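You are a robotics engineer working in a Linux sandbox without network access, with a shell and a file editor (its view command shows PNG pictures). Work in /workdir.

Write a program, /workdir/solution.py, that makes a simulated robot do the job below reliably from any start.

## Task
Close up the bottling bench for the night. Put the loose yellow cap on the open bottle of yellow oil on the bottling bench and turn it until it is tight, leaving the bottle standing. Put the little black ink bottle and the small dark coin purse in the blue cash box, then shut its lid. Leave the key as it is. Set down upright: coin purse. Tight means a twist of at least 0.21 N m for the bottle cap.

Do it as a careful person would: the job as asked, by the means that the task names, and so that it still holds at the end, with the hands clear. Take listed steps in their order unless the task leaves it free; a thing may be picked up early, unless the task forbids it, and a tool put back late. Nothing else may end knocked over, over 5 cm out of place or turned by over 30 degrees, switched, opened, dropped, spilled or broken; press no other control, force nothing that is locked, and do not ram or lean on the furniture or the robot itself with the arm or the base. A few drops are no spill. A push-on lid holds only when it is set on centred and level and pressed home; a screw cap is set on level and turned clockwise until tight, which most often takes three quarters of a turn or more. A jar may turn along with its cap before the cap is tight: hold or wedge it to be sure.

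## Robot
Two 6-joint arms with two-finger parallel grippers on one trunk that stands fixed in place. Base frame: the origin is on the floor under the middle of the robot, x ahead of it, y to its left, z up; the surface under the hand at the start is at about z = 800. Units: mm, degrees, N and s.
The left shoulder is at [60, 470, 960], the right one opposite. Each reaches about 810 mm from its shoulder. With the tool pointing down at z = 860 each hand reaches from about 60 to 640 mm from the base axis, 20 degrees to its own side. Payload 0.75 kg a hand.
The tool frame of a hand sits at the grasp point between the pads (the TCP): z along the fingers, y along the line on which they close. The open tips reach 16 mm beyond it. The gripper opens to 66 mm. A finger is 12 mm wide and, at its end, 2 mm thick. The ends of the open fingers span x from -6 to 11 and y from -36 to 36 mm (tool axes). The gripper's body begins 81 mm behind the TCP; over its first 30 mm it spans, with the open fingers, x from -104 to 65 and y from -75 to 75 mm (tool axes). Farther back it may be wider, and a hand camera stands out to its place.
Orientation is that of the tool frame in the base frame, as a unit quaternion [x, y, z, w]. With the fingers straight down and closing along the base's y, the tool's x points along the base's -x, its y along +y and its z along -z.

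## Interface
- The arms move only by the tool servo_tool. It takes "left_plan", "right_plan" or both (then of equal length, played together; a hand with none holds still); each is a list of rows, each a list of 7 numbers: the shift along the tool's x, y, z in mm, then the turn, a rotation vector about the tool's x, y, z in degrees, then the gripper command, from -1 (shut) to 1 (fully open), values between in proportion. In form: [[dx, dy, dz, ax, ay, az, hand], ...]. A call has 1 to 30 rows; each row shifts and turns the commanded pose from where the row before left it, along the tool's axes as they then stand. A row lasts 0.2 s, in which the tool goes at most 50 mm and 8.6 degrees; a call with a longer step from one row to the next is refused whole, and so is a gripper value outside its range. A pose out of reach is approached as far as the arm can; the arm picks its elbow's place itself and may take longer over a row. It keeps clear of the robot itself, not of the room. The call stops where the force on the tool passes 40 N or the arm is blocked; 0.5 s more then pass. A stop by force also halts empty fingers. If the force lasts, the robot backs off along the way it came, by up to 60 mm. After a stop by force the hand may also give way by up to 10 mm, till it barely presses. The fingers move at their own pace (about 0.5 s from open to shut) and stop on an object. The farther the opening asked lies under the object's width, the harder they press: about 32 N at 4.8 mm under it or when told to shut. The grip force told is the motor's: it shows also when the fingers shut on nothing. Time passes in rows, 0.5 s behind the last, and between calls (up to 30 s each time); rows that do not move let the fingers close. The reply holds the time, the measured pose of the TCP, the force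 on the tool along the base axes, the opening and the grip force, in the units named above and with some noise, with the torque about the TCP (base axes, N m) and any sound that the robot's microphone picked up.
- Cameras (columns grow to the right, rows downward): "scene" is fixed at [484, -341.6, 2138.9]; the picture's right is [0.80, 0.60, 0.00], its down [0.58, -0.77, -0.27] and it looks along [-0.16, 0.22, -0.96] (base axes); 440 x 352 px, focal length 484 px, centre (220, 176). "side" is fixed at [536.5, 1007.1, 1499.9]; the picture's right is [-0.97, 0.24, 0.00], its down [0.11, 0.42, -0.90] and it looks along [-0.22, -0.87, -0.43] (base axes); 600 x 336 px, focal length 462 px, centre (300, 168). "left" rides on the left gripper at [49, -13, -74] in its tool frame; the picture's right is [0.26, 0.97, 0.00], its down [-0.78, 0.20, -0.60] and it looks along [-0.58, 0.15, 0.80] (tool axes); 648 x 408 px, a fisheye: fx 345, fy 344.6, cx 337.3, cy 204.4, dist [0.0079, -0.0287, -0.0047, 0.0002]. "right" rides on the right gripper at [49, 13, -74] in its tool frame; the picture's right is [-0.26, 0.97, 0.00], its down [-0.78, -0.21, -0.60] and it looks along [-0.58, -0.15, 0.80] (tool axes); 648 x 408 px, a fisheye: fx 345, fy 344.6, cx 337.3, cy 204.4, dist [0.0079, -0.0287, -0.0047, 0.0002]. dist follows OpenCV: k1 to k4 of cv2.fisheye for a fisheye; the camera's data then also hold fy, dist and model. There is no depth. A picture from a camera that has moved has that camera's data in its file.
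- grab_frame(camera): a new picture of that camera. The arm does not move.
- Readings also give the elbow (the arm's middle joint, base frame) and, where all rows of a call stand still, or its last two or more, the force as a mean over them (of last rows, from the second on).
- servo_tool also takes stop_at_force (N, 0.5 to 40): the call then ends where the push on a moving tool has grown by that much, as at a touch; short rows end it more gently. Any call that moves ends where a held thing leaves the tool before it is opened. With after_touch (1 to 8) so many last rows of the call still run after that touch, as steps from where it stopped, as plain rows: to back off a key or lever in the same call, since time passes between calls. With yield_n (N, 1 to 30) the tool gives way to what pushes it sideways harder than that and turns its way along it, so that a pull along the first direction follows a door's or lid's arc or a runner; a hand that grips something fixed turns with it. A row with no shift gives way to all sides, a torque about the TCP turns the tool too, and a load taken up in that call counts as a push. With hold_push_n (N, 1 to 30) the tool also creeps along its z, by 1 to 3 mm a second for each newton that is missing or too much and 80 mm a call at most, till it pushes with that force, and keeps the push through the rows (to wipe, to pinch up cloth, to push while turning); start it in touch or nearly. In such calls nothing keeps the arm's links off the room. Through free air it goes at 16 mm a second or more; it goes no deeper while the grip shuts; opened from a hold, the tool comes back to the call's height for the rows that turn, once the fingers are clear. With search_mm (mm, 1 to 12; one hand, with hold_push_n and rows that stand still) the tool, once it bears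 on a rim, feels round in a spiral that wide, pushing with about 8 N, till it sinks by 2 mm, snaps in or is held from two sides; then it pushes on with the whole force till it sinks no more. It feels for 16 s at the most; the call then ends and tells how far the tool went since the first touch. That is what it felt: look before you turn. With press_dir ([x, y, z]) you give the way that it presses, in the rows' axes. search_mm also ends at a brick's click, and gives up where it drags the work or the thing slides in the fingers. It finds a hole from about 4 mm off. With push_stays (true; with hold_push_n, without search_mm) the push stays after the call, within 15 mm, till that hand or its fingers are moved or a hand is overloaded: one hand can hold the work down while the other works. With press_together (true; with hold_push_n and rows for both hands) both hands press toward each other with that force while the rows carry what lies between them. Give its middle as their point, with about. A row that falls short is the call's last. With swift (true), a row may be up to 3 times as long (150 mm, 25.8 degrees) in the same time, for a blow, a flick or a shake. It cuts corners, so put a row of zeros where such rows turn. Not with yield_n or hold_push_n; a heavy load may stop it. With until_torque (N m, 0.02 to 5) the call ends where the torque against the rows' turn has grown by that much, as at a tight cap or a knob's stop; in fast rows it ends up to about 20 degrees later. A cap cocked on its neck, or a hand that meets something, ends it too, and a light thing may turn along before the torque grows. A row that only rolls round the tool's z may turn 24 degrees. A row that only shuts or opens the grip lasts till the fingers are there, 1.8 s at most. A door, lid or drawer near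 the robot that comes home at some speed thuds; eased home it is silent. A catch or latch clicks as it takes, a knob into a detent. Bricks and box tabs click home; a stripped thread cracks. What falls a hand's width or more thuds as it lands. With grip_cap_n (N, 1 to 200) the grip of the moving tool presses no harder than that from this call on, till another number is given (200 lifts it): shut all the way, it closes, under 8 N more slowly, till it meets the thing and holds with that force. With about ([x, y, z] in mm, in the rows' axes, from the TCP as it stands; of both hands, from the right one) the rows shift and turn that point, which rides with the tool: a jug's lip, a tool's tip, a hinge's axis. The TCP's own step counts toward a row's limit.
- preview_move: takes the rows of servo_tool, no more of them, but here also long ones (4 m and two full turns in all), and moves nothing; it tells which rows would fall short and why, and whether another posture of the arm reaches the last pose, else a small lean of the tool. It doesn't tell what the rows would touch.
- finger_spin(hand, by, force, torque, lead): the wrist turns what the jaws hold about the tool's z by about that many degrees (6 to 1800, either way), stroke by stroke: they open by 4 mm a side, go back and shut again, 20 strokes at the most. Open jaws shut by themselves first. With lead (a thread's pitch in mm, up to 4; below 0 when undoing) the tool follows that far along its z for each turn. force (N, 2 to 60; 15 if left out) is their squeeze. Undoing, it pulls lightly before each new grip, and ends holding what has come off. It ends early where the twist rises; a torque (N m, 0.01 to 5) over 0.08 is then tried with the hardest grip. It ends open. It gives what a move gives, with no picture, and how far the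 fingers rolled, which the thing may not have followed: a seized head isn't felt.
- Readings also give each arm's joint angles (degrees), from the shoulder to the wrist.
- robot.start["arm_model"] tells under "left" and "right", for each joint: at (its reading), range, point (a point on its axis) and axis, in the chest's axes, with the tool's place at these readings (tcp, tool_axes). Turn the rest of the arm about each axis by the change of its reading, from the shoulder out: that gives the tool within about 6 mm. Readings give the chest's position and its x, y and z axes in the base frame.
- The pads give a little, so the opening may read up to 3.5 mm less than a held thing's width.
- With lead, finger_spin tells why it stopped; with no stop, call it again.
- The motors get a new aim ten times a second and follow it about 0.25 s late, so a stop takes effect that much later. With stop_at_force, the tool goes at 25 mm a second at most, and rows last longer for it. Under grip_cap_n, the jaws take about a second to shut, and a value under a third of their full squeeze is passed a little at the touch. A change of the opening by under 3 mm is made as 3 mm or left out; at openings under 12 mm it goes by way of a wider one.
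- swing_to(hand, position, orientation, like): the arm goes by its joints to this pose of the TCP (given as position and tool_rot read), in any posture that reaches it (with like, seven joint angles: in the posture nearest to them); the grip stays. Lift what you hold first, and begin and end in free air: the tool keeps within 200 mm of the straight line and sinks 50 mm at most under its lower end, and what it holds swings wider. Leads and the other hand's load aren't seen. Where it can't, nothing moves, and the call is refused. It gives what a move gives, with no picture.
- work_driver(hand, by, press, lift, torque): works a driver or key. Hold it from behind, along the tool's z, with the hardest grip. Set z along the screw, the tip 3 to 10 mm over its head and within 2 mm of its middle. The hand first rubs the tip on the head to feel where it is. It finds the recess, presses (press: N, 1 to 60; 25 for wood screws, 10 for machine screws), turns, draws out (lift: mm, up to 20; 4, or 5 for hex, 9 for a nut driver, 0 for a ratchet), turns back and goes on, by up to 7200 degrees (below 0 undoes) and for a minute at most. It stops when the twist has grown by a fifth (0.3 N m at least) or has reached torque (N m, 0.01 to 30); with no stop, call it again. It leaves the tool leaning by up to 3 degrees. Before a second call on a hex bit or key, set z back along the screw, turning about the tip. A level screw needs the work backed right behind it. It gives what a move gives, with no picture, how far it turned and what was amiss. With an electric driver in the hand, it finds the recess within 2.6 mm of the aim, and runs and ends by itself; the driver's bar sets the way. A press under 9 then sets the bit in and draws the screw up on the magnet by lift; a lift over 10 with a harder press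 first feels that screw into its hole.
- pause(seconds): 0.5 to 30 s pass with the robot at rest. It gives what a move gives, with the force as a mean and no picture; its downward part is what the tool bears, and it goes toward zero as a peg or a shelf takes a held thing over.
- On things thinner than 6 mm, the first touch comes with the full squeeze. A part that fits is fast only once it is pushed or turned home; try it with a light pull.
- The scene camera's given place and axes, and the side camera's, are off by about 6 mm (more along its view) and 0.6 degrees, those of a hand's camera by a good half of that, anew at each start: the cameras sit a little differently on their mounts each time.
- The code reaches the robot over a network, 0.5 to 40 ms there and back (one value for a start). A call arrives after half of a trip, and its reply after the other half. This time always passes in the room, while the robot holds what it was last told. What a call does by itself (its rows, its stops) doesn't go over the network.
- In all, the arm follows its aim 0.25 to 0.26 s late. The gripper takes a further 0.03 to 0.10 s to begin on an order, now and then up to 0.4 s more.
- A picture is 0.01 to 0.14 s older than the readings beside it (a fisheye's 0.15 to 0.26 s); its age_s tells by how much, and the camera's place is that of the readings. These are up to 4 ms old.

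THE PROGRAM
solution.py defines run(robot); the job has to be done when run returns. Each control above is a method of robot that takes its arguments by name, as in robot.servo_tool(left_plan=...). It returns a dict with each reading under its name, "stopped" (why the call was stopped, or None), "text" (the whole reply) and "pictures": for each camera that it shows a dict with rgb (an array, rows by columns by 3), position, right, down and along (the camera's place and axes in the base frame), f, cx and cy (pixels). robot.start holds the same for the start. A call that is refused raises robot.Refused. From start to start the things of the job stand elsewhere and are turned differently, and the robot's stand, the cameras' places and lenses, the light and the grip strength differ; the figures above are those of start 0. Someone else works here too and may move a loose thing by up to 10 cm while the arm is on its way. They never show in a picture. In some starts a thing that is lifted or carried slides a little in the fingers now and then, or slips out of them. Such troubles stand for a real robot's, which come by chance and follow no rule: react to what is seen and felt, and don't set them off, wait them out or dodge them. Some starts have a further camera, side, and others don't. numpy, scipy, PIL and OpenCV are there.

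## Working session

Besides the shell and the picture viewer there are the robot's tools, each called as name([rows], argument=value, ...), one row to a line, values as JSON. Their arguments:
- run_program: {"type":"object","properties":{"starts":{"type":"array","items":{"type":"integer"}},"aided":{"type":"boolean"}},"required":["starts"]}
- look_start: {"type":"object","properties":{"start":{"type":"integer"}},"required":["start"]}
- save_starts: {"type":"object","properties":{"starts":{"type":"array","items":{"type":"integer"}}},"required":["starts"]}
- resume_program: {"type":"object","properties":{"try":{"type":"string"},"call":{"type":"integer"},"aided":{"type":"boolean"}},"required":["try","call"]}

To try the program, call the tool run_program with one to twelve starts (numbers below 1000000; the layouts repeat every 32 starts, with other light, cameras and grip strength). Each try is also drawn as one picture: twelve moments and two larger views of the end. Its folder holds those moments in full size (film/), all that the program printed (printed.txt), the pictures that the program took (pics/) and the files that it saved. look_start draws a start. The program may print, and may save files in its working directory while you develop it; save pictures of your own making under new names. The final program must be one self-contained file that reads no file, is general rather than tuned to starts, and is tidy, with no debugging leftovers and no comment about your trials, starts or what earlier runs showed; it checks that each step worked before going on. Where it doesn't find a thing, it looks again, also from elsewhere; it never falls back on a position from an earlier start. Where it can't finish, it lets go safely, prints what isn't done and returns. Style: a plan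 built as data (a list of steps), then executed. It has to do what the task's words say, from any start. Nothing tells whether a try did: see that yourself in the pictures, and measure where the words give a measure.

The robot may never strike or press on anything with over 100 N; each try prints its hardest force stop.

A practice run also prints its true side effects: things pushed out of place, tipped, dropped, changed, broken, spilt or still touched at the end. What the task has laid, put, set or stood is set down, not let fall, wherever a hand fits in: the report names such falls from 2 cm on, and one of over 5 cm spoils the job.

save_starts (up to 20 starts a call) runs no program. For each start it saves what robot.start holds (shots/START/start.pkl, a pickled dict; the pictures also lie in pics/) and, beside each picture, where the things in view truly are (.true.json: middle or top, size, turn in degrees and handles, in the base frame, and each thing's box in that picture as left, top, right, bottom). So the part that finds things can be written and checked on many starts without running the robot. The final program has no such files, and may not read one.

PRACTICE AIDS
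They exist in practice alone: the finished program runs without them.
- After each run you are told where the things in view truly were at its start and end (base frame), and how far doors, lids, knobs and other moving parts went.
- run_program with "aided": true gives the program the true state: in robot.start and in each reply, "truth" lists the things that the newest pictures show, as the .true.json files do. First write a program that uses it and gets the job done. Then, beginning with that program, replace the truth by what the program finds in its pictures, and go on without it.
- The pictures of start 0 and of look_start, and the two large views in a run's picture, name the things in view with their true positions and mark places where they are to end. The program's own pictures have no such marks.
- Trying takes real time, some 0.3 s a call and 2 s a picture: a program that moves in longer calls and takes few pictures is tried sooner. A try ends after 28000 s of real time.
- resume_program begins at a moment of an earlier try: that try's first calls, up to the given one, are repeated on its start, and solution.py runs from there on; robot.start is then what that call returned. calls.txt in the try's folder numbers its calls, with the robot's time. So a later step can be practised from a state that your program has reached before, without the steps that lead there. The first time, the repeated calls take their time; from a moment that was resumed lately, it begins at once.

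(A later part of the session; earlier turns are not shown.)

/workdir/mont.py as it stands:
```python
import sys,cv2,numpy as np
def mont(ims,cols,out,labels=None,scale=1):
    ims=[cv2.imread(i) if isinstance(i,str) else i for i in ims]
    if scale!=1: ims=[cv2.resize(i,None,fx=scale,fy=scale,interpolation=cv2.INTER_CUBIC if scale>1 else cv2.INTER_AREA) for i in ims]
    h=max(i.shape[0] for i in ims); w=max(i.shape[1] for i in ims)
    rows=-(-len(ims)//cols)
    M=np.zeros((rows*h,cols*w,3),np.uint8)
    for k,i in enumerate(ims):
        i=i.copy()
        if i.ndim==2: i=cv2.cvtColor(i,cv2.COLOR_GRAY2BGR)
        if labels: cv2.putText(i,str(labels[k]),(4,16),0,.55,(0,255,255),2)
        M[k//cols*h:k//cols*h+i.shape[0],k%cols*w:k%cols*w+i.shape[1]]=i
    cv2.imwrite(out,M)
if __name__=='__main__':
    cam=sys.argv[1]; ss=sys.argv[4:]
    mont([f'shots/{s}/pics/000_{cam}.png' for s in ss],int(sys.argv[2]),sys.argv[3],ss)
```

```bash
cd /workdir; ls -R runs | head -40; cut -c1-400 runs/003_start0/printed.txt; head -5 runs/003_start0/calls.txt
```

```text
runs:
003_start0

runs/003_start0:
calls.txt
film
film.png
pics
printed.txt
solution.py

runs/003_start0/film:
00_0s.png
01_5s.png
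02_5s.png
03_11s.png
04_11s.png
05_16s.png
06_16s.png
07_22s.png
08_22s.png
09_27s.png
10_27s.png
11_31s.png

runs/003_start0/pics:
000_left.json
000_left.png
000_right.json
000_right.png
000_scene.json
000_scene.png
000_side.json
000_side.png
044_right.json
044_right.png
start 0.0 None [264.4, -119.4, 1131.1] [-0.57  0.23 -0.11] [0.6, -0.1, -0.4] [-0.01, -0.01, 0.03] [59.8, 12.3, 0.0, 60.2, 0.0, 108.2, 59.8] 66.0 ['scene', 'right', 'left', 'side'] 0.0
['Refused', 'start']
[{'name': 'oil bottle', 'centre': [343.0, -203.0, 912.0], 'size': [63.0, 60.0, 224.0], 'yaw': -93.0, 'tilt': 0, 'foot_top_z': [800.0, 1024.0]}, {'name': 'coin purse', 'centre': [278.0, 117.0, 832.0], 'size': [70.0, 26.0, 65.0], 'yaw': -82.0, 'tilt': 0, 'foot_top_z': [800.0, 865.0]}, {'name': 'cash box', 'top': [410.0, 20.0, 804.0], 'size': [244.0, 162.0], 'yaw': -90.0}, {'name': 'ink bottle', 'cen
zero 1.0 None [264.4, -119.4, 1131.1] [-0.57  0.23 -0.11] [-0.2, -0.8, -1.8] [0.12, -0.16, -0.04] [59.8, 12.3, 0.0, 60.2, 0.0, 108.2, 59.8] 66.0 [] 0.75
zero 1.9 None [264.4, -119.4, 1131.1] [-0.57  0.23 -0.11] [-0.6, -0.5, -0.8] [0.12, -0.18, -0.04] [59.8, 12.3, 0.0, 60.2, 0.0, 108.2, 59.8] 66.0 [] 1.42
zero 2.9 None [264.4, -119.4, 1131.1] [-0.57  0.23 -0.11] [-0.8, -0.5, -1.0] [0.15, -0.12, -0.03] [59.8, 12.3, 0.0, 60.2, 0.0, 108.2, 59.8] 66.0 [] 2.05
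clock: 2.9
left_position: [277.0, 88.8, 1130.8]
left_tool_rot: [0.0, 1.0, 0.006, -0.003]
left_ft_force: [4.6, -7.9, 6.8]
left_mean force: [5.18, -7.36, 7.69]
left_ft_torque: [0.31, 0.28, -0.05]
left_grip_width: 66.0
left_finger_force: 0.0
left_joint angles: [60.4, 21.0, 0.0, 47.2, -0.1, 112.7, 60.3]
left_elbow: [141.0, 328.0, 1219.0]
right_position: [264.4, -119.4, 1131.1]
right_tool_rot: [0.001, 1.0, -0.005, -0.002]
right_ft_force: [-0.8, -0.5, -1.0]
right_mean force: [-0.45, -0.46, -1.04]
right_ft_torque: [0.15, -0.12, -0.03]
right_grip_width: 66.0
right_finger_force: 0.1
right_joint angles: [59.8, 12.3, 0.0, 60.2, 0.0, 108.2, 59.8]
right_elbow: [120.8, -365.1, 1240.0]
right joints allow a turn about the tool's z of: [110.0, -230.0]
chest position: [0.1, 0.2, 960.1]
chest axes: [[1.0, 0.0, 0.0], [0.0, 1.0, 0.0], [0.0, 0.0, 1.0]]
dict_keys(['stopped', 'text', 'clock', 'left_position', 'left_tool_rot', 'left_ft_force', 'left_mean force', 'left_ft_torque', 'left_grip_width', 'left_finger_force', 'left_joint angles', 'left_elbow', 'right_position', 'right_tool_rot', 'right_ft_force', 'right_mean force', 'right_ft_torque', 'right_grip_width', 'right_finger_force', 'right_joint angles', 'right_elbow', "right joints allow a turn
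x+50,y-150 4.5 None [316.9, -267.1, 1128.5] [-0.8   1.15  0.  ] [12.5, 10.1, 9.8] [-0.24, 0.23, -0.04] [38.2, -3.8, 0.0, 81.3, 0.1, 104.0, 38.2] 66.0 [] 3.19
clock: 4.5
left_position: [277.0, 88.8, 1130.8]
left_tool_rot: [0.0, 1.0, 0.006, -0.003]
left_ft_force: [4.9, -7.2, 6.3]
left_ft_torque: [0.3, 0.22, -0.04]
left_grip_width: 66.0
left_finger_force: 0.1
left_joint angles: [60.4, 21.0, 0.0, 47.2, -0.1, 112.7, 60.3]
left_elbow: [140.1, 327.9, 1219.0]
right_position: [316.9, -267.1, 1128.5]
right_tool_rot: [0.0, 1.0, -0.007, -0.01]
right_ft_force: [12.5, 10.1, 9.8]
right_ft_torque: [-0.24, 0.23, -0.04]
right_grip_width: 66.0
right_finger_force: 0.2
right_joint angles: [38.2, -3.8, 0.0, 81.3, 0.1, 104.0, 38.2]
right_elbow: [91.1, -446.1, 1262.9]
right joints allow a turn about the tool's z of: [130.0, -210.0]
chest position: [0.1, 0.2, 960.1]
chest axes: [[1.0, 0.0, 0.0], [0.0, 1.0, 0.0], [0.0, 0.0, 1.0]]
zero 5.4 None [316.7, -268.3, 1128.0] [-0.8   1.38 -0.11] [11.5, 10.4, 8.3] [-0.27, 0.24, -0.03] [38.1, -4.0, 0.0, 81.6, 0.2, 103.9, 38.1] 66.0 [] 3.83
zero 6.3 None [316.7, -268.3, 1128.0] [-0.8   1.38 -0.11] [12.1, 10.8, 9.4] [-0.25, 0.22, -0.04] [38.1, -4.0, 0.0, 81.6, 0.2, 103.9, 38.1] 66.0 [] 4.56
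zero 7.3 None [316.7, -268.3, 1128.0] [-0.8   1.38 -0.11] [11.7, 10.3, 9.8] [-0.26, 0.2, -0.02] [38.1, -4.0, 0.0, 81.6, 0.2, 103.9, 38.1] 66.0 [] 5.2
x+1 8.0 None [316.9, -268.5, 1128.0] [-0.8   1.38 -0.11] [9.1, 8.3, 6.5] [-0.22, 0.14, -0.06] [38.0, -4.0, 0.0, 81.6, 0.2, 103.9, 38.1] 66.0 [] 5.74
x+1 8.8 None [317.1, -268.7, 1128.0] [-0.8   1.38 -0.11] [4.5, 6.4, 1.7] [-0.17, 0.08, -0.05] [38.0, -4.0, 0.0, 81.6, 0.2, 103.9, 38.0] 66.0 [] 6.27
x+1 9.5 None [317.8, -269.8, 1128.0] [-0.8   1.38 -0.11] [0.7, 1.1, -2.8] [-0.13, 0.07, -0.05] [37.7, -4.0, 0.0, 81.6, 0.2, 103.9, 37.8] 66.0 [] 6.8
x+1 10.3 None [318.0, -270.1, 1128.0] [-0.8   1.38 -0.11] [-3.1, -0.7, -6.2] [-0.09, 0.02, -0.08] [37.7, -4.0, 0.0, 81.6, 0.2, 103.9, 37.7] 66.0 [] 7.33
x+1 11.0 None [318.8, -270.2, 1128.7] [-0.69  1.15 -0.11] [-4.0, -3.0, -8.3] [-0.08, -0.06, -0.09] [37.6, -4.0, 0.0, 81.4, 0.2, 103.9, 37.7] 66.0 [] 7.87
x-1 11.8 None [319.0, -270.5, 1128.7] [-0.69  1.15 -0.11] [-2.5, -1.1, -5.9] [-0.14, 0.03, -0.01] [37.5, -4.0, 0.0, 81.4, 0.2, 103.9, 37.6] 66.0 [] 8.48
x-1 12.5 None [319.0, -270.5, 1128.7] [-0.69  1.15 -0.11] [2.9, 0.9, -0.4] [-0.19, 0.11, -0.02] [37.5, -4.0, 0.0, 81.4, 0.2, 103.9, 37.6] 66.0 [] 9.02
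x-1 13.3 None [319.0, -270.5, 1128.7] [-0.69  1.15 -0.11] [2.9, 1.2, -0.9] [-0.15, 0.09, 0.0] [37.5, -4.0, 0.0, 81.4, 0.2, 103.9, 37.6] 66.0 [] 9.55
x-1 14.0 None [318.7, -270.1, 1128.7] [-0.69  1.15 -0.11] [10.9, 7.5, 7.8] [-0.21, 0.11, 0.01] [37.6, -4.0, 0.0, 81.4, 0.2, 103.9, 37.7] 66.0 [] 10.1
x-1 14.8 None [317.6, -269.7, 1128.3] [-0.8   1.26 -0.11] [13.5, 8.1, 9.0] [-0.19, 0.18, -0.01] [37.7, -4.0, 0.0, 81.6, 0.2, 103.9, 37.8] 66.0 [] 10.64
x-1 15.5 None [316.9, -270.0, 1127.7] [-0.8   1.26 -0.11] [12.5, 9.2, 10.4] [-0.25, 0.19, 0.05] [37.8, -4.1, 0.0, 81.9, 0.2, 103.8, 37.9] 66.0 [] 11.18
x-1 16.3 None [315.8, -269.3, 1127.9] [-0.8   1.26 -0.11] [12.8, 7.8, 9.6] [-0.15, 0.11, 0.03] [38.0, -4.3, 0.0, 81.9, 0.2, 103.8, 38.1] 66.0 [] 11.73
x-1 17.0 None [315.0, -268.9, 1128.5] [-0.69  1.15 -0.11] [12.6, 8.6, 9.1] [-0.09, 0.05, 0.0] [38.1, -4.4, 0.0, 81.9, 0.2, 103.8, 38.2] 66.0 [] 12.35
y+1 17.8 None [314.7, -268.3, 1128.5] [-0.69  1.15 -0.11] [11.6, 7.8, 8.5] [-0.22, 0.15, 0.0] [38.3, -4.4, 0.0, 81.9, 0.2, 103.8, 38.4] 66.0 [] 12.89
y+1 18.5 None [314.1, -267.8, 1128.5] [-0.69  1.15 -0.11] [7.4, 4.6, 5.3] [-0.18, 0.15, 0.02] [38.4, -4.4, 0.0, 81.9, 0.2, 103.8, 38.5] 66.0 [] 13.46
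y+1 19.3 None [313.7, -267.1, 1128.5] [-0.69  1.15 -0.11] [7.8, 3.8, 4.1] [-0.21, 0.08, -0.01] [38.5, -4.4, 0.0, 81.9, 0.2, 103.8, 38.7] 66.0 [] 14.01
y+1 20.0 None [313.3, -266.6, 1128.4] [-0.69  1.15 -0.11] [7.8, 4.3, 3.5] [-0.19, 0.1, 0.03] [38.7, -4.4, 0.0, 81.9, 0.2, 103.8, 38.8] 66.0 [] 14.55
y+1 20.8 None [312.9, -266.1, 1128.3] [-0.69  1.15 -0.11] [0.4, -1.8, -6.4] [0.05, -0.17, 0.0] [38.8, -4.4, 0.0, 81.9, 0.2, 103.8, 38.9] 66.0 [] 15.13
y+1 21.5 None [312.4, -265.6, 1128.8] [-0.69  1.15 -0.11] [-2.9, -4.2, -8.4] [0.11, -0.21, -0.01] [38.9, -4.4, 0.0, 81.9, 0.2, 103.8, 39.0] 66.0 [] 15.69
z+2 22.3 None [311.9, -265.1, 1129.9] [-0.69  1.15 -0.11] [-3.4, -3.8, -9.8] [0.15, -0.28, 0.0] [39.0, -4.4, 0.0, 81.7, 0.2, 104.0, 39.1] 66.0 [] 16.33
z+2 23.0 None [312.2, -265.1, 1133.3] [-0.46  0.92 -0.11] [-5.1, -4.7, -9.8] [0.13, -0.3, 0.01] [39.0, -4.4, 0.0, 81.0, 0.2, 104.4, 39.1] 66.0 [] 16.85
z+2 23.8 None [311.5, -265.5, 1134.6] [-0.57  0.92 -0.11] [-4.6, -4.4, -9.6] [0.15, -0.28, 0.03] [39.0, -4.4, 0.0, 80.8, 0.2, 104.7, 39.1] 66.0 [] 17.37
z+2 24.5 None [311.5, -265.5, 1137.2] [-0.46  0.8  -0.11] [-4.6, -5.2, -10.4] [0.14, -0.27, 0.0] [39.0, -4.4, 0.0, 80.2, 0.2, 105.1, 39.1] 66.0 [] 17.89
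z+2 25.3 None [311.2, -265.6, 1139.9] [-0.34  0.69 -0.11] [-6.2, -5.4, -10.6] [0.15, -0.31, 0.01] [39.0, -4.4, 0.0, 79.7, 0.2, 105.5, 39.1] 66.0 [] 18.41
z+2 26.0 None [311.4, -265.7, 1143.5] [-0.23  0.46 -0.11] [-8.0, -7.2, -11.7] [0.18, -0.3, 0.0] [39.0, -4.4, 0.0, 79.0, 0.2, 106.0, 39.1] 66.0 [] 18.93
z-2 26.8 None [311.5, -265.6, 1143.5] [-0.23  0.46 -0.11] [4.3, 2.9, 6.2] [-0.29, 0.2, 0.01] [39.0, -4.4, 0.0, 79.0, 0.2, 105.9, 39.1] 66.0 [] 19.46
z-2 27.5 None [311.9, -265.1, 1142.1] [-0.11  0.46 -0.11] [5.9, 2.8, 8.3] [-0.2, 0.2, 0.01] [39.0, -4.4, 0.0, 79.2, 0.2, 105.6, 39.1] 66.0 [] 20.07
z-2 28.3 None [311.7, -265.3, 1139.6] [-0.34  0.57 -0.11] [7.3, 5.4, 8.1] [-0.24, 0.24, 0.0] [39.0, -4.4, 0.0, 79.8, 0.2, 105.2, 39.1] 66.0 [] 20.57
z-2 29.0 None [312.0, -264.9, 1136.0] [-0.34  0.69 -0.11] [7.8, 5.5, 9.1] [-0.23, 0.21, 0.01] [39.0, -4.4, 0.0, 80.5, 0.2, 104.7, 39.1] 66.0 [] 21.09
z-2 29.8 None [312.7, -264.5, 1134.8] [-0.34  0.57 -0.11] [7.1, 5.4, 9.0] [-0.24, 0.21, 0.02] [39.0, -4.4, 0.0, 80.7, 0.2, 104.4, 39.1] 66.0 [] 21.62
z-2 30.5 None [313.1, -264.2, 1132.1] [-0.34  0.69 -0.11] [8.5, 6.0, 7.9] [-0.24, 0.21, 0.01] [39.0, -4.4, 0.0, 81.2, 0.2, 103.9, 39.1] 66.0 [] 22.17
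Traceback (most recent call last):
  File "solution.py", line 28, in run
    r=robot.grab_frame(camera='right'); show(r,'grab'); print(r['text']); print(r.keys()); print(r['truth'])
                                        ~~~~^^^^^^^^^^
  File "solution.py", line 6, in show
    print(tag, r['clock'], r['stopped'], r['right_position'], np.round((Ro.from_quat(r['right_tool_rot'])*Ro.from_quat([0,1,0,0]).inv()).as_rotvec(degrees=True),2), r['right_ft_force'], r['right_ft_torque'], r['right_joint angles'], r['right_grip_width'], list(r.get('pictures',{}).keys()), round(time.time()-t0,2))
               ~^^^^^^^^^
KeyError: 'clock'
1 1.0 s servo_tool
2 1.9 s servo_tool
3 2.9 s servo_tool
4 4.5 s servo_tool
5 5.4 s servo_tool
```

```bash
cd /workdir; python3 - <<'E'
from mont import *
mont([f'shots/{s}/pics/000_{c}.png' for s,c in [(3,'right'),(6,'left'),(10,'right'),(13,'left')]],2,'v/a.png',scale=1.5)
E
```

```text
(no output)
```

View /workdir/v/a.png

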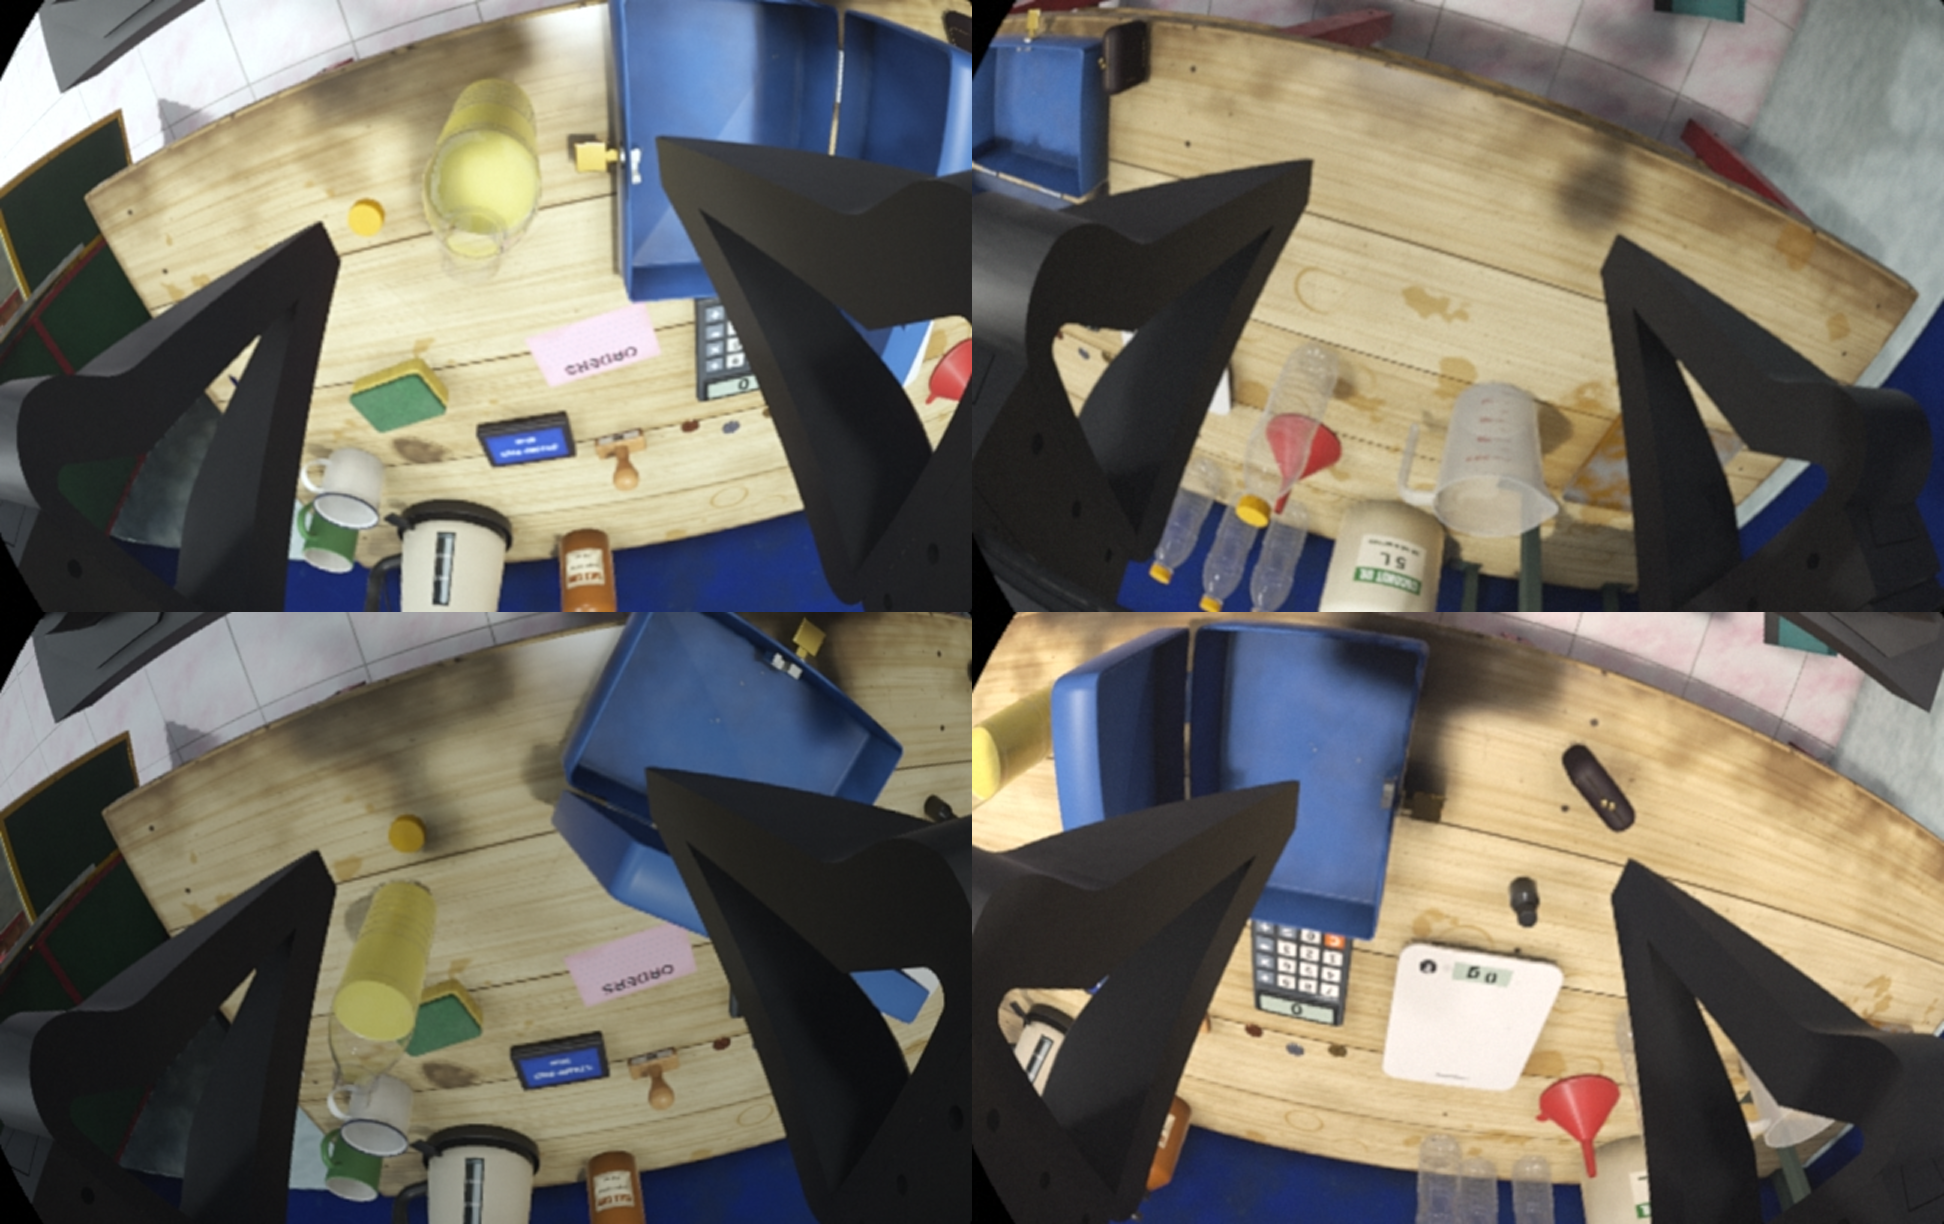

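```bash
cd /workdir; mkdir -p parts; cat > parts/base0.py <<'E'
import numpy as np, cv2, time, pickle
from scipy.spatial.transform import Rotation as Ro
Z=np.array([0,0,1.0])
def rot(v): return Ro.from_rotvec(v,degrees=True).as_matrix()
def rotvec(R): return Ro.from_matrix(R).as_rotvec(degrees=True)
DOWN=np.diag([-1.0,1,-1])
def down(yaw=0,lean=(0,0,0)): return rot(lean)@rot([0,0,yaw])@DOWN
LOG=[]
def log(*a):
    with open('log.txt','a') as f: print(*[np.round(x,2) if isinstance(x,(np.ndarray,float)) else x for x in a],file=f)
class Arm:
    def __init__(s,robot,side):
        s.robot=robot; s.side=side; s.r=robot.start; s.grip=s.width/33-1; s.grip=min(1,s.grip); s.sync()
    @property
    def p(s): return np.array(s.r[s.side+'_position'],float)
    @property
    def R(s): return Ro.from_quat(s.r[s.side+'_tool_rot']).as_matrix()
    @property
    def width(s): return s.r[s.side+'_grip_width']
    @property
    def F(s): return np.array(s.r[s.side+'_ft_force'])
    @property
    def T(s): return np.array(s.r[s.side+'_ft_torque'])
    @property
    def q(s): return np.array(s.r[s.side+'_joint angles'])
    def sync(s): s.cp,s.cR=s.p,s.R
    def rows(s,rows,**kw):
        for i in range(0,len(rows),30):
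            rr=[[float(x) for x in r] for r in rows[i:i+30]]
            s.r=s.robot.servo_tool(**{s.side+'_plan':rr},**kw)
            for r in rr:
                s.cp=s.cp+s.cR@r[:3]; s.cR=s.cR@rot(r[3:6]); s.grip=r[6]
            if s.r['stopped'] or 'hold_push_n' in kw or 'yield_n' in kw:
                log('stopped',s.r['stopped']); s.sync(); break
        return s.r['stopped']
    def go(s,p,R=None,grip=None,step=30,astep=7,rest=1,**kw):
        p=np.array(p,float); R=s.cR if R is None else R; g=s.grip if grip is None else grip
        w=rotvec(s.cR.T@R); n=int(max(1,np.ceil(np.linalg.norm(p-s.cp)/step),np.ceil(np.linalg.norm(w)/astep)))
        d=(p-s.cp)/n; rows=[]; Rk=s.cR
        for k in range(n):
            rows.append([*(Rk.T@d),*(w/n),g]); Rk=Rk@rot(w/n)
        rows+=[[0]*6+[g]]*rest
        return s.rows(rows,**kw)
    def pic(s,tag='',cam=None):
        cam=cam or s.side
        r=s.robot.grab_frame(camera=cam); P=r['pictures'][cam]
        LOG.append(dict(tag=tag,cam=cam,pic=P,r={k:v for k,v in s.r.items() if k!='pictures'},truth=r.get('truth')))
        s.truth=r.get('truth')
        return P
    def show(s,tag):
        log(tag,s.r['clock'],s.r['stopped'],'p',s.p,'cmd-p',s.cp-s.p,'tilt',rotvec(s.R@DOWN.T),'F',s.F,'T',s.T,'w',s.width,s.r[s.side+'_finger_force'],[l for l in s.r['text'].split('\n') if not l.startswith(('left','right','clock','chest'))])
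def thing(truth,name,key='centre',pred=lambda t:True):
    for t in truth:
        if t['name']==name and key in t and pred(t): return t
def save(robot):
    pickle.dump(dict(start=robot.start,log=LOG),open('data.pkl','wb'))
E
cat > parts/exp1.py <<'E'
def run(robot):
    rng=np.random.default_rng(1)
    A={s:Arm(robot,s) for s in('left','right')}
    try:
        for side,sg in (('left',1),('right',-1)):
            A[side].go([250,sg*500,1160],down(0))
        A['left'].pic('clear','scene'); A['left'].pic('clear','side')
        for side,sg in (('right',-1),('left',1)):
            a=A[side]
            for p,yaw in [([330,420,1150],0),([330,320,1150],0),([330,220,1130],0),([420,220,1110],0),([420,320,1130],0),([480,320,1110],0),([420,320,1110],-40),([350,300,1110],-80),([420,400,1110],-80),([350,250,1110],-40),([350,300,1110],40),([420,300,1110],80),([380,300,1080],0)]:
                a.go([p[0],sg*p[1],p[2]],down(sg*yaw),rest=2); a.show('v'); a.pic()
            t=thing(robot.start['truth'],'bottle cap' if side=='right' else 'ink bottle',pred=lambda t:t['centre'][2]<900)
            c=t['centre']
            for z in (1080,1000,940,890):
                a.go([c[0],c[1]+sg*40,z],down(0),rest=2); a.show('low'); a.pic()
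            a.go([c[0],c[1]+sg*40,1100])
            for g in (0.4,0,-0.3,-1,1):
                a.go(a.cp,grip=g,rest=3); a.show('grip'); a.pic()
            a.go([250,sg*500,1160],down(0))
    finally: save(robot)
E
cat parts/base0.py parts/exp1.py > solution.py
```

```text
(no output)
```

run_program(starts=[14,3,15], aided=true)

```text
start 14: the program ran to its end; ended at 100 s after 96 calls; force stops 0; side effects: none; picture: runs/004_start14/film.png
truly, at the start (base frame, mm): oil bottle middle [378.0, -183.0, 912.0], turned -94.0 degrees; coin purse middle [307.0, 230.0, 832.0], turned -96.0 degrees; cash box top [416.0, 22.0, 804.0], turned 172.0 degrees; ink bottle middle [500.0, 230.0, 824.0], turned -90.0 degrees; cash box lid middle [405.0, -64.0, 945.0], turned to 76.0 degrees (shut 0.0, open 105.0); cash box key middle [424.0, 110.0, 830.0], turned to 90.0 degrees (shut 0.0, open 90.0); cash box middle [416.0, 21.0, 829.0], turned 172.0 degrees; lid middle [500.0, 230.0, 845.0], turned -90.0 degrees; bottle cap middle [420.0, -300.0, 807.0], turned -90.0 degrees
truly, at the end (base frame, mm): oil bottle middle [378.0, -183.0, 912.0], turned -94.0 degrees; coin purse middle [307.0, 230.0, 832.0], turned -96.0 degrees; cash box top [416.0, 22.0, 804.0], turned 172.0 degrees; ink bottle middle [500.0, 230.0, 824.0], turned -90.0 degrees; cash box lid middle [405.0, -64.0, 945.0], turned to 76.0 degrees (shut 0.0, open 105.0); bottle cap middle [420.0, -300.0, 807.0], turned -90.0 degrees
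truly, parts that move: cash box lid turns from 0 (shut) to 105 (open) degrees: 76 at the start, 76 to 76 on the way, 76 at the end; cash box key turns from 0 (shut) to 90 (open) degrees: 90 at the start, 90 to 90 on the way, 90 at the end; plus key slides from 0 (shut) to 2 (open) mm: -0 at the start, -0 to -0 on the way, -0 at the end; minus key slides from 0 (shut) to 2 (open) mm: -0 at the start, -0 to -0 on the way, -0 at the end; equals key slides from 0 (shut) to 2 (open) mm: -0 at the start, -0 to -0 on the way, -0 at the end; times key slides from 0 (shut) to 2 (open) mm: -0 at the start, -0 to -0 on the way, -0 at the end; 3 key slides from 0 (shut) to 2 (open) mm: -0 at the start, -0 to -0 on the way, -0 at the end; 0 key slides from 0 (shut) to 2 (open) mm: -0 at the start, -0 to -0 on the way, -0 at the end

start 3: the program ran to its end; ended at 102 s after 96 calls; force stops 0; side effects: none; picture: runs/004_start3/film.png
truly, at the start (base frame, mm): oil bottle middle [362.0, -218.0, 912.0], turned -14.0 degrees; coin purse middle [337.0, 247.0, 832.0], turned -158.0 degrees; cash box top [418.0, -45.0, 804.0], turned -8.0 degrees; ink bottle middle [500.0, 180.0, 824.0], turned -90.0 degrees; cash box lid middle [429.0, 41.0, 945.0], turned to 76.0 degrees (shut 0.0, open 105.0); cash box key middle [410.0, -133.0, 830.0], turned to 90.0 degrees (shut 0.0, open 90.0); cash box middle [418.0, -45.0, 829.0], turned -8.0 degrees; lid middle [500.0, 180.0, 845.0], turned -90.0 degrees; bottle cap middle [420.0, -350.0, 807.0], turned -90.0 degrees; kitchen scale tare button middle [601.0, 112.0, 819.0], slid to -0.0 (shut 0.0, open 2.0); plus key middle [592.0, -56.0, 817.0], slid to -0.0 (shut 0.0, open 2.0); clear key middle [592.0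, 16.0, 817.0], slid to -0.0 (shut 0.0, open 2.0)
truly, at the end (base frame, mm): oil bottle middle [362.0, -218.0, 912.0], turned -14.0 degrees; coin purse middle [337.0, 247.0, 832.0], turned -158.0 degrees; cash box top [418.0, -45.0, 804.0], turned -8.0 degrees; ink bottle middle [500.0, 180.0, 824.0], turned -90.0 degrees; cash box lid middle [429.0, 41.0, 945.0], turned to 76.0 degrees (shut 0.0, open 105.0); bottle cap middle [420.0, -350.0, 807.0], turned -90.0 degrees; bottle cap middle [640.0, 370.0, 1020.0], turned 30.0 degrees
truly, parts that move: cash box lid turns from 0 (shut) to 105 (open) degrees: 76 at the start, 76 to 76 on the way, 76 at the end; cash box key turns from 0 (shut) to 90 (open) degrees: 90 at the start, 90 to 90 on the way, 90 at the end; kitchen scale tare button slides from 0 (shut) to 2 (open) mm: -0 at the start, -0 to -0 on the way, -0 at the end; plus key slides from 0 (shut) to 2 (open) mm: -0 at the start, -0 to -0 on the way, -0 at the end; clear key slides from 0 (shut) to 2 (open) mm: -0 at the start, -0 to -0 on the way, -0 at the end; equals key slides from 0 (shut) to 2 (open) mm: -0 at the start, -0 to -0 on the way, -0 at the end; minus key slides from 0 (shut) to 2 (open) mm: -0 at the start, -0 to -0 on the way, -0 at the end; 3 key slides from 0 (shut) to 2 (open) mm: -0 at the start, -0 to -0 on the way, -0 at the end

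start 15: the program ran to its end; ended at 99 s after 96 calls; force stops 0; side effects: none; picture: runs/004_start15/film.png
truly, at the start (base frame, mm): oil bottle middle [381.0, -135.0, 912.0], turned 13.0 degrees; coin purse middle [370.0, 232.0, 832.0], turned -140.0 degrees; cash box top [338.0, 61.0, 804.0], turned 174.0 degrees; ink bottle middle [450.0, 230.0, 824.0], turned -90.0 degrees; cash box lid middle [328.0, -25.0, 945.0], turned to 76.0 degrees (shut 0.0, open 105.0); cash box key middle [344.0, 149.0, 830.0], turned to 90.0 degrees (shut 0.0, open 90.0); cash box middle [338.0, 61.0, 829.0], turned 174.0 degrees; lid middle [450.0, 230.0, 845.0], turned -90.0 degrees; bottle cap middle [370.0, -300.0, 807.0], turned -90.0 degrees; plus key middle [542.0, -6.0, 817.0], slid to -0.0 (shut 0.0, open 2.0); equals key middle [542.0, 18.0, 817.0], slid to -0.0 (shut 0.0, open 2.0); kitchen scale tare button middle [551.0, 162.0, 819.0], slid to -0.0 (shut 0.0, open 2.0); clear key middle [542.0, 66.0, 817.0], slid to -0.0 (shut 0.0, open 2.0); 0 key middle [542.0, 42.0, 817.0], slid to -0.0 (shut 0.0, open 2.0); minus key middle [565.0, -6.0, 817.0], slid to -0.0 (shut 0.0, open 2.0); 3 key middle [565.0, 18.0, 817.0], slid to -0.0 (shut 0.0, open 2.0)
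truly, at the end (base frame, mm): oil bottle middle [381.0, -135.0, 912.0], turned 13.0 degrees; coin purse middle [370.0, 232.0, 832.0], turned -140.0 degrees; cash box top [338.0, 61.0, 804.0], turned 174.0 degrees; ink bottle middle [450.0, 230.0, 824.0], turned -90.0 degrees; cash box lid middle [328.0, -25.0, 945.0], turned to 76.0 degrees (shut 0.0, open 105.0); bottle cap middle [590.0, 420.0, 1020.0], turned 30.0 degrees; bottle cap middle [370.0, -300.0, 807.0], turned -90.0 degrees; empty bottle middle [590.0, 420.0, 912.0], turned 30.0 degrees
truly, parts that move: cash box lid turns from 0 (shut) to 105 (open) degrees: 76 at the start, 76 to 76 on the way, 76 at the end; cash box key turns from 0 (shut) to 90 (open) degrees: 90 at the start, 90 to 90 on the way, 90 at the end; plus key slides from 0 (shut) to 2 (open) mm: -0 at the start, -0 to -0 on the way, -0 at the end; equals key slides from 0 (shut) to 2 (open) mm: -0 at the start, -0 to -0 on the way, -0 at the end; kitchen scale tare button slides from 0 (shut) to 2 (open) mm: -0 at the start, -0 to -0 on the way, -0 at the end; clear key slides from 0 (shut) to 2 (open) mm: -0 at the start, -0 to -0 on the way, -0 at the end; 0 key slides from 0 (shut) to 2 (open) mm: -0 at the start, -0 to -0 on the way, -0 at the end; minus key slides from 0 (shut) to 2 (open) mm: -0 at the start, -0 to -0 on the way, -0 at the end
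```

```bash
cd /workdir; ls runs/004_start14; cut -c1-200 runs/004_start14/log.txt | head -24; python3 - <<'E'
from mont import *
import pickle
D=pickle.load(open('runs/004_start14/data.pkl','rb'))
L=[l for l in D['log'] if l['cam']=='right']
idx=[0,2,3,6,7,10,11,14,16,17,18,20]
mont([L[i]['pic']['rgb'][...,::-1] for i in idx],3,'v/a.png',idx)
E
```

```text
calls.txt
data.pkl
film
film.png
log.txt
pics
printed.txt
solution.py
v 8.7 None p [ 327.5 -421.9 1147.3] cmd-p [2.5 1.9 2.7] tilt [0.92 0.34 0.  ] F [-9.6 -2.  -8.5] T [0.02 0.33 0.04] w 66.0 0.1 []
v 10.4 None p [ 328.1 -322.2 1150.6] cmd-p [ 1.9  2.2 -0.6] tilt [0.69 0.   0.11] F [ -8.7  -6.4 -11.6] T [ 0.2  -0.21  0.04] w 66.0 0.0 []
v 12.2 None p [ 327.6 -222.5 1132.9] cmd-p [ 2.4  2.5 -2.9] tilt [0.34 0.11 0.11] F [ -9.4  -9.8 -10.3] T [-0.03  0.15  0.06] w 66.0 0.0 []
v 13.9 None p [ 417.5 -220.3 1112.3] cmd-p [ 2.5  0.3 -2.3] tilt [ 0.46  0.   -0.11] F [-15.6  -9.8 -12.3] T [ 0.15 -0.27 -0.04] w 66.0 0.0 []
v 15.7 None p [ 426.  -319.4 1122.9] cmd-p [-6.  -0.6  7.1] tilt [ 0.23  0.92 -0.11] F [16.4  7.   8.3] T [ 0.04 -0.34 -0.06] w 66.0 0.1 []
v 17.3 None p [ 480.  -320.6 1110.5] cmd-p [ 0.   0.6 -0.5] tilt [ 0.57  0.11 -0.11] F [-19.8  -5.7 -12.6] T [ 0.03 -0.32 -0.04] w 66.0 0.1 []
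v 19.4 None p [ 425.9 -320.1 1101.2] cmd-p [-5.9  0.1  8.8] tilt [ 0.7   1.29 39.41] F [17.1  6.4  8.9] T [-0.21  0.23 -0.06] w 66.0 0.0 []
v 21.6 None p [ 354.7 -299.7 1106.2] cmd-p [-4.7 -0.3  3.8] tilt [ 0.62  0.99 79.45] F [13.5  6.7  7.2] T [-0.08  0.05 -0.04] w 66.0 0.1 []
v 23.5 None p [ 419.1 -401.3 1109.3] cmd-p [0.9 1.3 0.7] tilt [ 0.62 -0.12 79.77] F [-13.8  -1.4  -8.7] T [-0.02 -0.34 -0.08] w 66.0 0.1 []
v 25.7 None p [ 349.7 -252.  1108.2] cmd-p [0.3 2.  1.8] tilt [ 0.58  0.35 40.24] F [-5.5 -4.9 -6.4] T [ 0.15 -0.08  0.07] w 66.0 0.1 []
v 29.0 None p [ 352.1 -299.2 1105.8] cmd-p [-2.1 -0.8  4.2] tilt [ -0.23   0.82 -39.52] F [12.2  7.8  7.4] T [-0.11  0.28  0.03] w 66.0 0.1 []
v 31.2 None p [ 419.7 -300.2 1111.6] cmd-p [ 0.3  0.2 -1.6] tilt [  0.25   0.62 -79.77] F [-13.7  -6.   -9.8] T [ 0.22 -0.23  0.04] w 66.0 0.0 []
v 34.5 None p [ 383.9 -299.3 1073.9] cmd-p [-3.9 -0.7  6.1] tilt [ 0.23  1.15 -0.34] F [12.6  5.9  5.6] T [ 0.04 -0.11 -0.07] w 66.0 0.1 []
low 35.9 None p [ 417.1 -340.6 1079.2] cmd-p [2.9 0.6 0.8] tilt [0.57 0.34 0.  ] F [-13.6  -3.9  -8.1] T [-0.01 -0.36 -0.05] w 66.0 0.1 []
low 37.5 None p [ 419.1 -340.  1004. ] cmd-p [ 0.9  0.  -4. ] tilt [ 0.8  -0.11  0.  ] F [1.7 1.1 4.8] T [-0.24  0.25  0.  ] w 66.0 0.2 []
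low 39.0 None p [ 421.6 -339.2  944.1] cmd-p [-1.6 -0.8 -4.1] tilt [ 0.8  -0.11 -0.11] F [3.1 1.  5.8] T [-0.21  0.27  0.01] w 66.0 0.1 []
low 40.4 None p [ 421.4 -339.3  894.1] cmd-p [-1.4 -0.7 -4.1] tilt [ 0.8  -0.11 -0.11] F [2.4 0.7 5.9] T [-0.19  0.27  0.04] w 66.0 0.1 []
grip 44.1 None p [ 422.6 -338.9 1092.4] cmd-p [-2.6 -1.1  7.6] tilt [0.46 1.03 0.11] F [6.8 1.6 2.9] T [-0.05  0.31  0.03] w 46.1 0.1 []
grip 45.6 None p [ 422.1 -339.2 1092.5] cmd-p [-2.1 -0.8  7.5] tilt [0.46 1.15 0.11] F [-1.3 -0.9 -6.5] T [ 0.13 -0.32 -0.02] w 33.1 0.0 []
grip 47.2 None p [ 422.6 -338.9 1092.3] cmd-p [-2.6 -1.1  7.7] tilt [0.46 1.03 0.11] F [5.2 2.3 2.4] T [-0.06  0.28 -0.03] w 23.0 0.1 []
grip 48.7 None p [ 421.8 -339.3 1092.2] cmd-p [-1.8 -0.7  7.8] tilt [0.46 1.15 0.11] F [-2.8 -0.5 -5.2] T [ 0.13 -0.29  0.  ] w 0.0 19.1 []
grip 50.5 None p [ 421.5 -339.4 1092.6] cmd-p [-1.5 -0.6  7.4] tilt [0.34 1.26 0.11] F [-5.  -1.7 -8.7] T [ 0.11 -0.28 -0.03] w 66.0 0.1 []
v 54.8 None p [ 326.4  422.9 1147.1] cmd-p [ 3.6 -2.9  2.9] tilt [-1.03  0.34  0.  ] F [-9.9  3.6 -9. ] T [-0.01  0.35 -0.09] w 66.0 0.1 []
v 56.5 None p [ 328.1  322.7 1150.8] cmd-p [ 1.9 -2.7 -0.8] tilt [-0.92  0.    0.  ] F [-10.4   7.  -12. ] T [-0.24 -0.21 -0.06] w 66.0 0.0 []
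```

View /workdir/v/a.png

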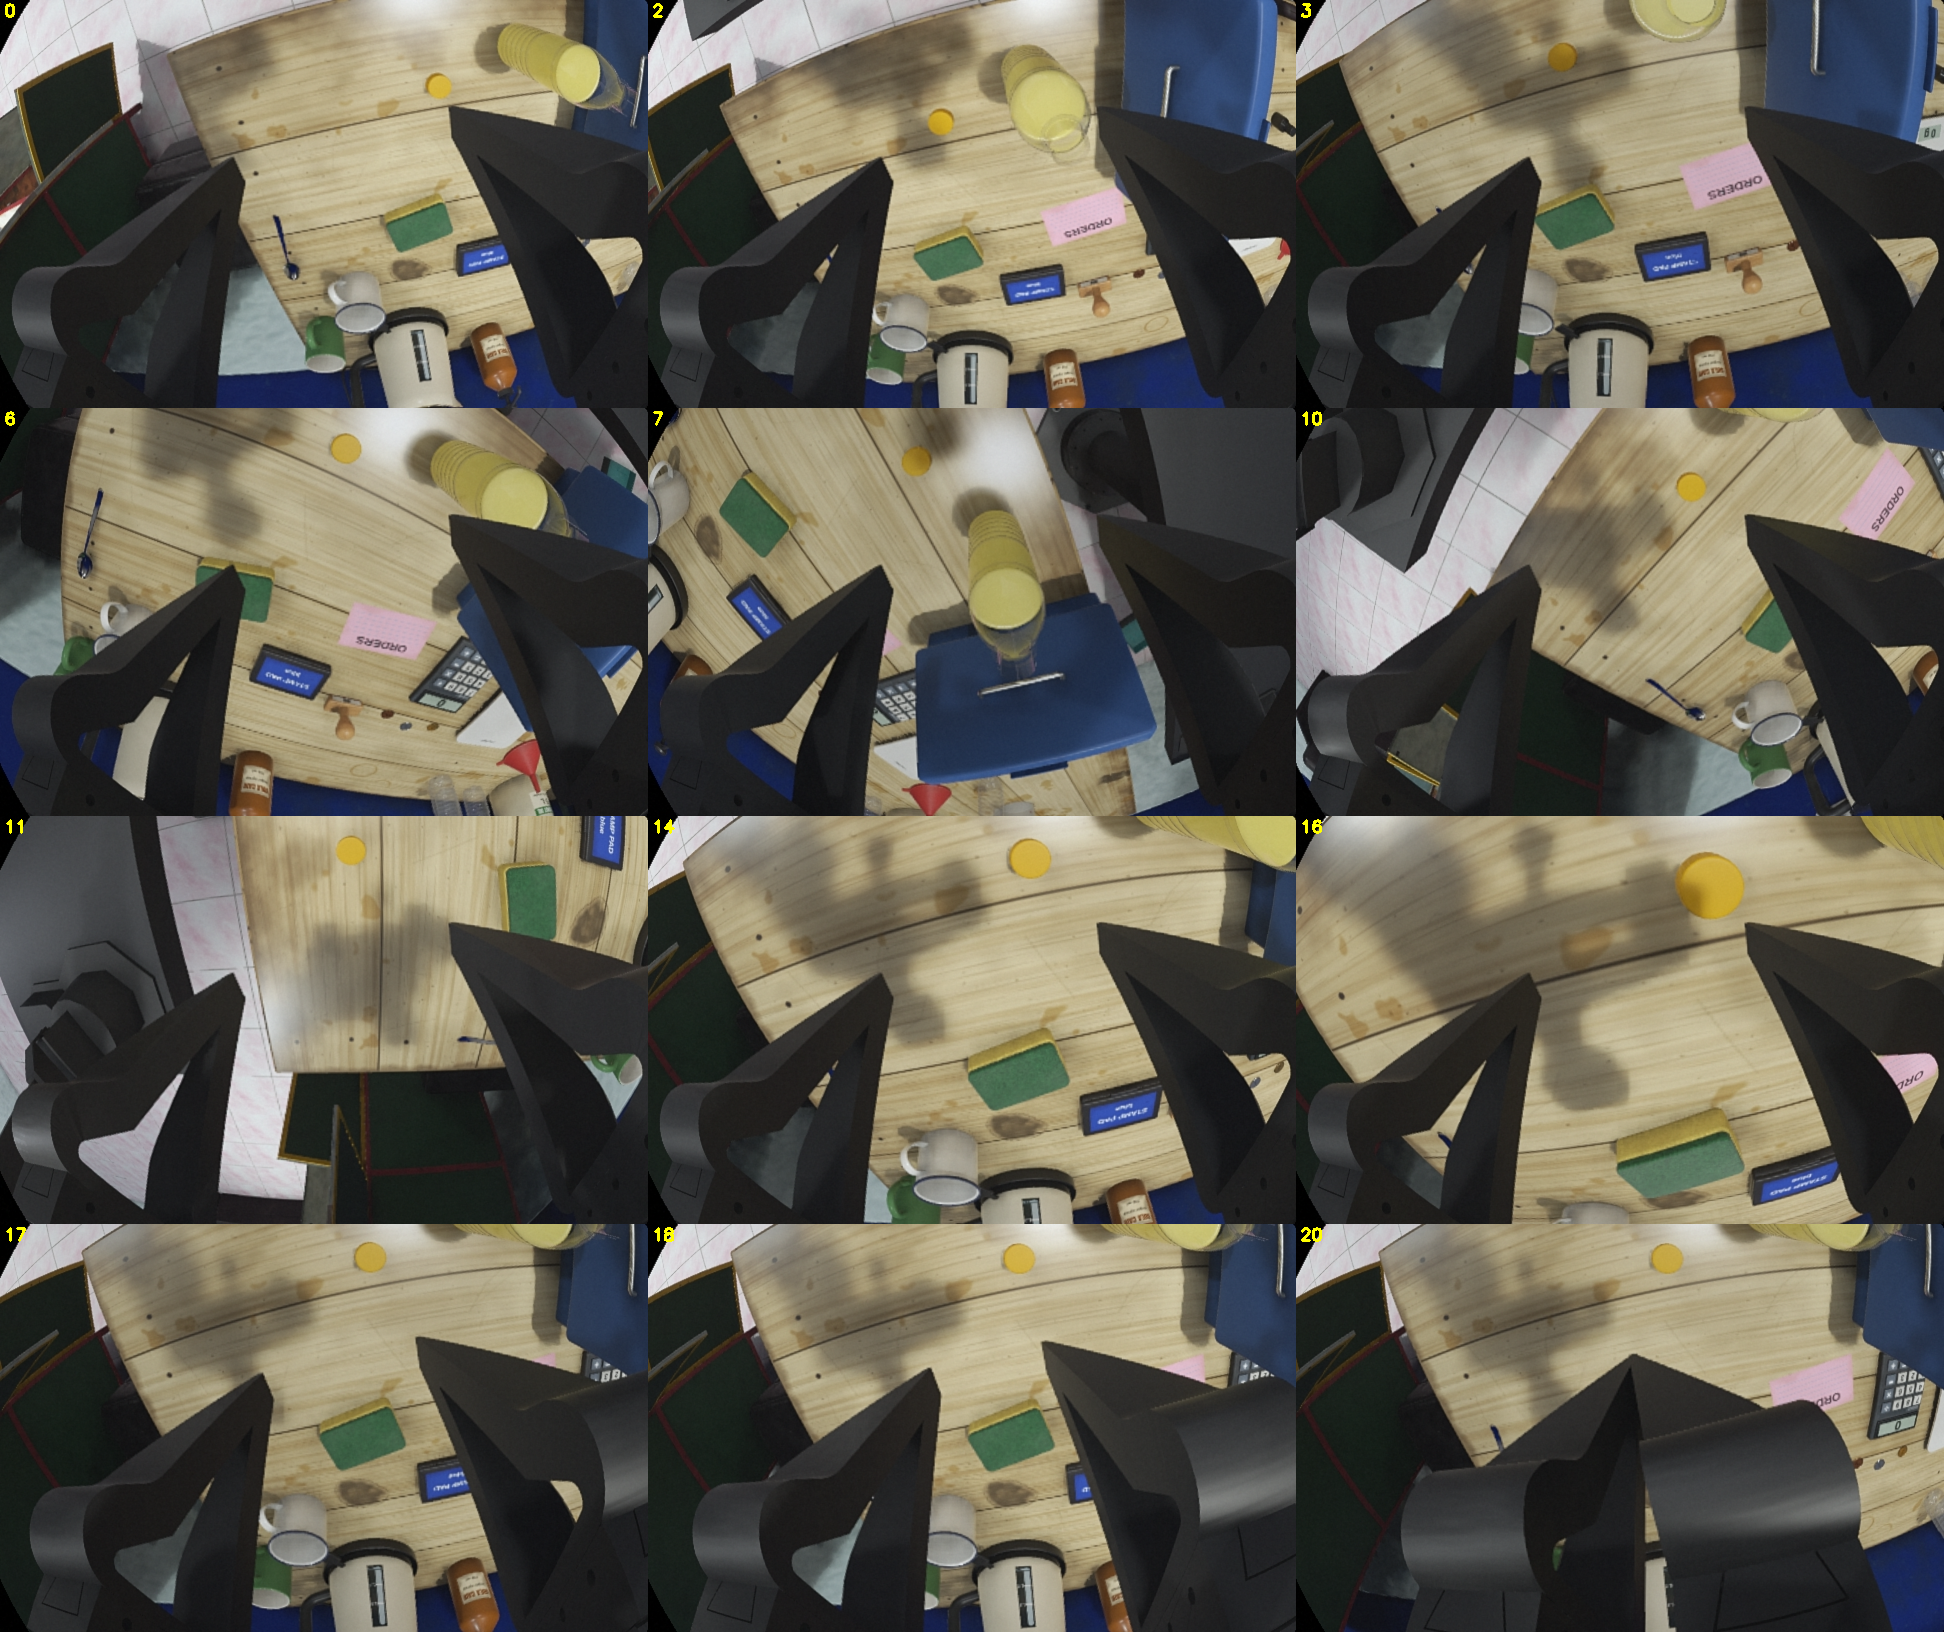

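```bash
cd /workdir; cat > vis0.py <<'E'
import numpy as np, cv2, pickle
from scipy.spatial.transform import Rotation as Ro
from mont import mont
def rot(v): return Ro.from_rotvec(v,degrees=True).as_matrix()
def rotvec(R): return Ro.from_matrix(R).as_rotvec(degrees=True)
class View:
    def __init__(s,P):
        s.rgb=np.asarray(P['rgb']); s.t=np.array(P['position'],float)
        s.R=Ro.from_matrix(np.column_stack([P['right'],P['down'],P['along']])).as_matrix()
        s.f=np.array([P['f'],P.get('fy',P['f'])]); s.c=np.array([P['cx'],P['cy']]); s.k=P.get('dist') if P.get('model')=='fisheye' else None
        s.t0,s.R0=s.t.copy(),s.R.copy()
    def project(s,X):
        v=(X-s.t)@s.R
        if s.k is None: return v[...,:2]/np.maximum(v[...,2:],1e-6)*s.f+s.c
        r=np.hypot(v[...,0],v[...,1])+1e-9; a=np.arctan2(r,v[...,2]); a=np.minimum(a,1.4); a2=a*a; k=s.k
        d=a*(1+a2*(k[0]+a2*(k[1]+a2*(k[2]+a2*k[3]))))
        return v[...,:2]*(d/r)[...,None]*s.f+s.c
E
python3 - <<'E'
from vis0 import *
D=pickle.load(open('runs/004_start3/data.pkl','rb'))
L=[l for l in D['log'] if l['cam']=='right']
ims=[]
xs=np.arange(250,850,1.);ys=np.arange(-650,-50,1.)
G=np.stack([*np.meshgrid(xs,ys,indexing='ij'),np.full((len(xs),len(ys)),800.)],-1)
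for P in [D['log'][0]['pic'],L[1]['pic'],L[6]['pic'],L[15]['pic']]:
    v=View(P); uv=v.project(G).astype(np.float32)
    o=cv2.remap(v.rgb,uv,None,cv2.INTER_LINEAR)
    g=np.log(o.astype(np.float32).mean(2)+8)
    b=cv2.GaussianBlur(g,(0,0),1.2)-cv2.GaussianBlur(g,(0,0),4)
    ims+=[o[...,::-1],np.clip(128+b*2500,0,255).astype(np.uint8)]
mont(ims[0::2]+ims[1::2],4,'v/a.png',scale=.8)
E
```

```text
(no output)
```

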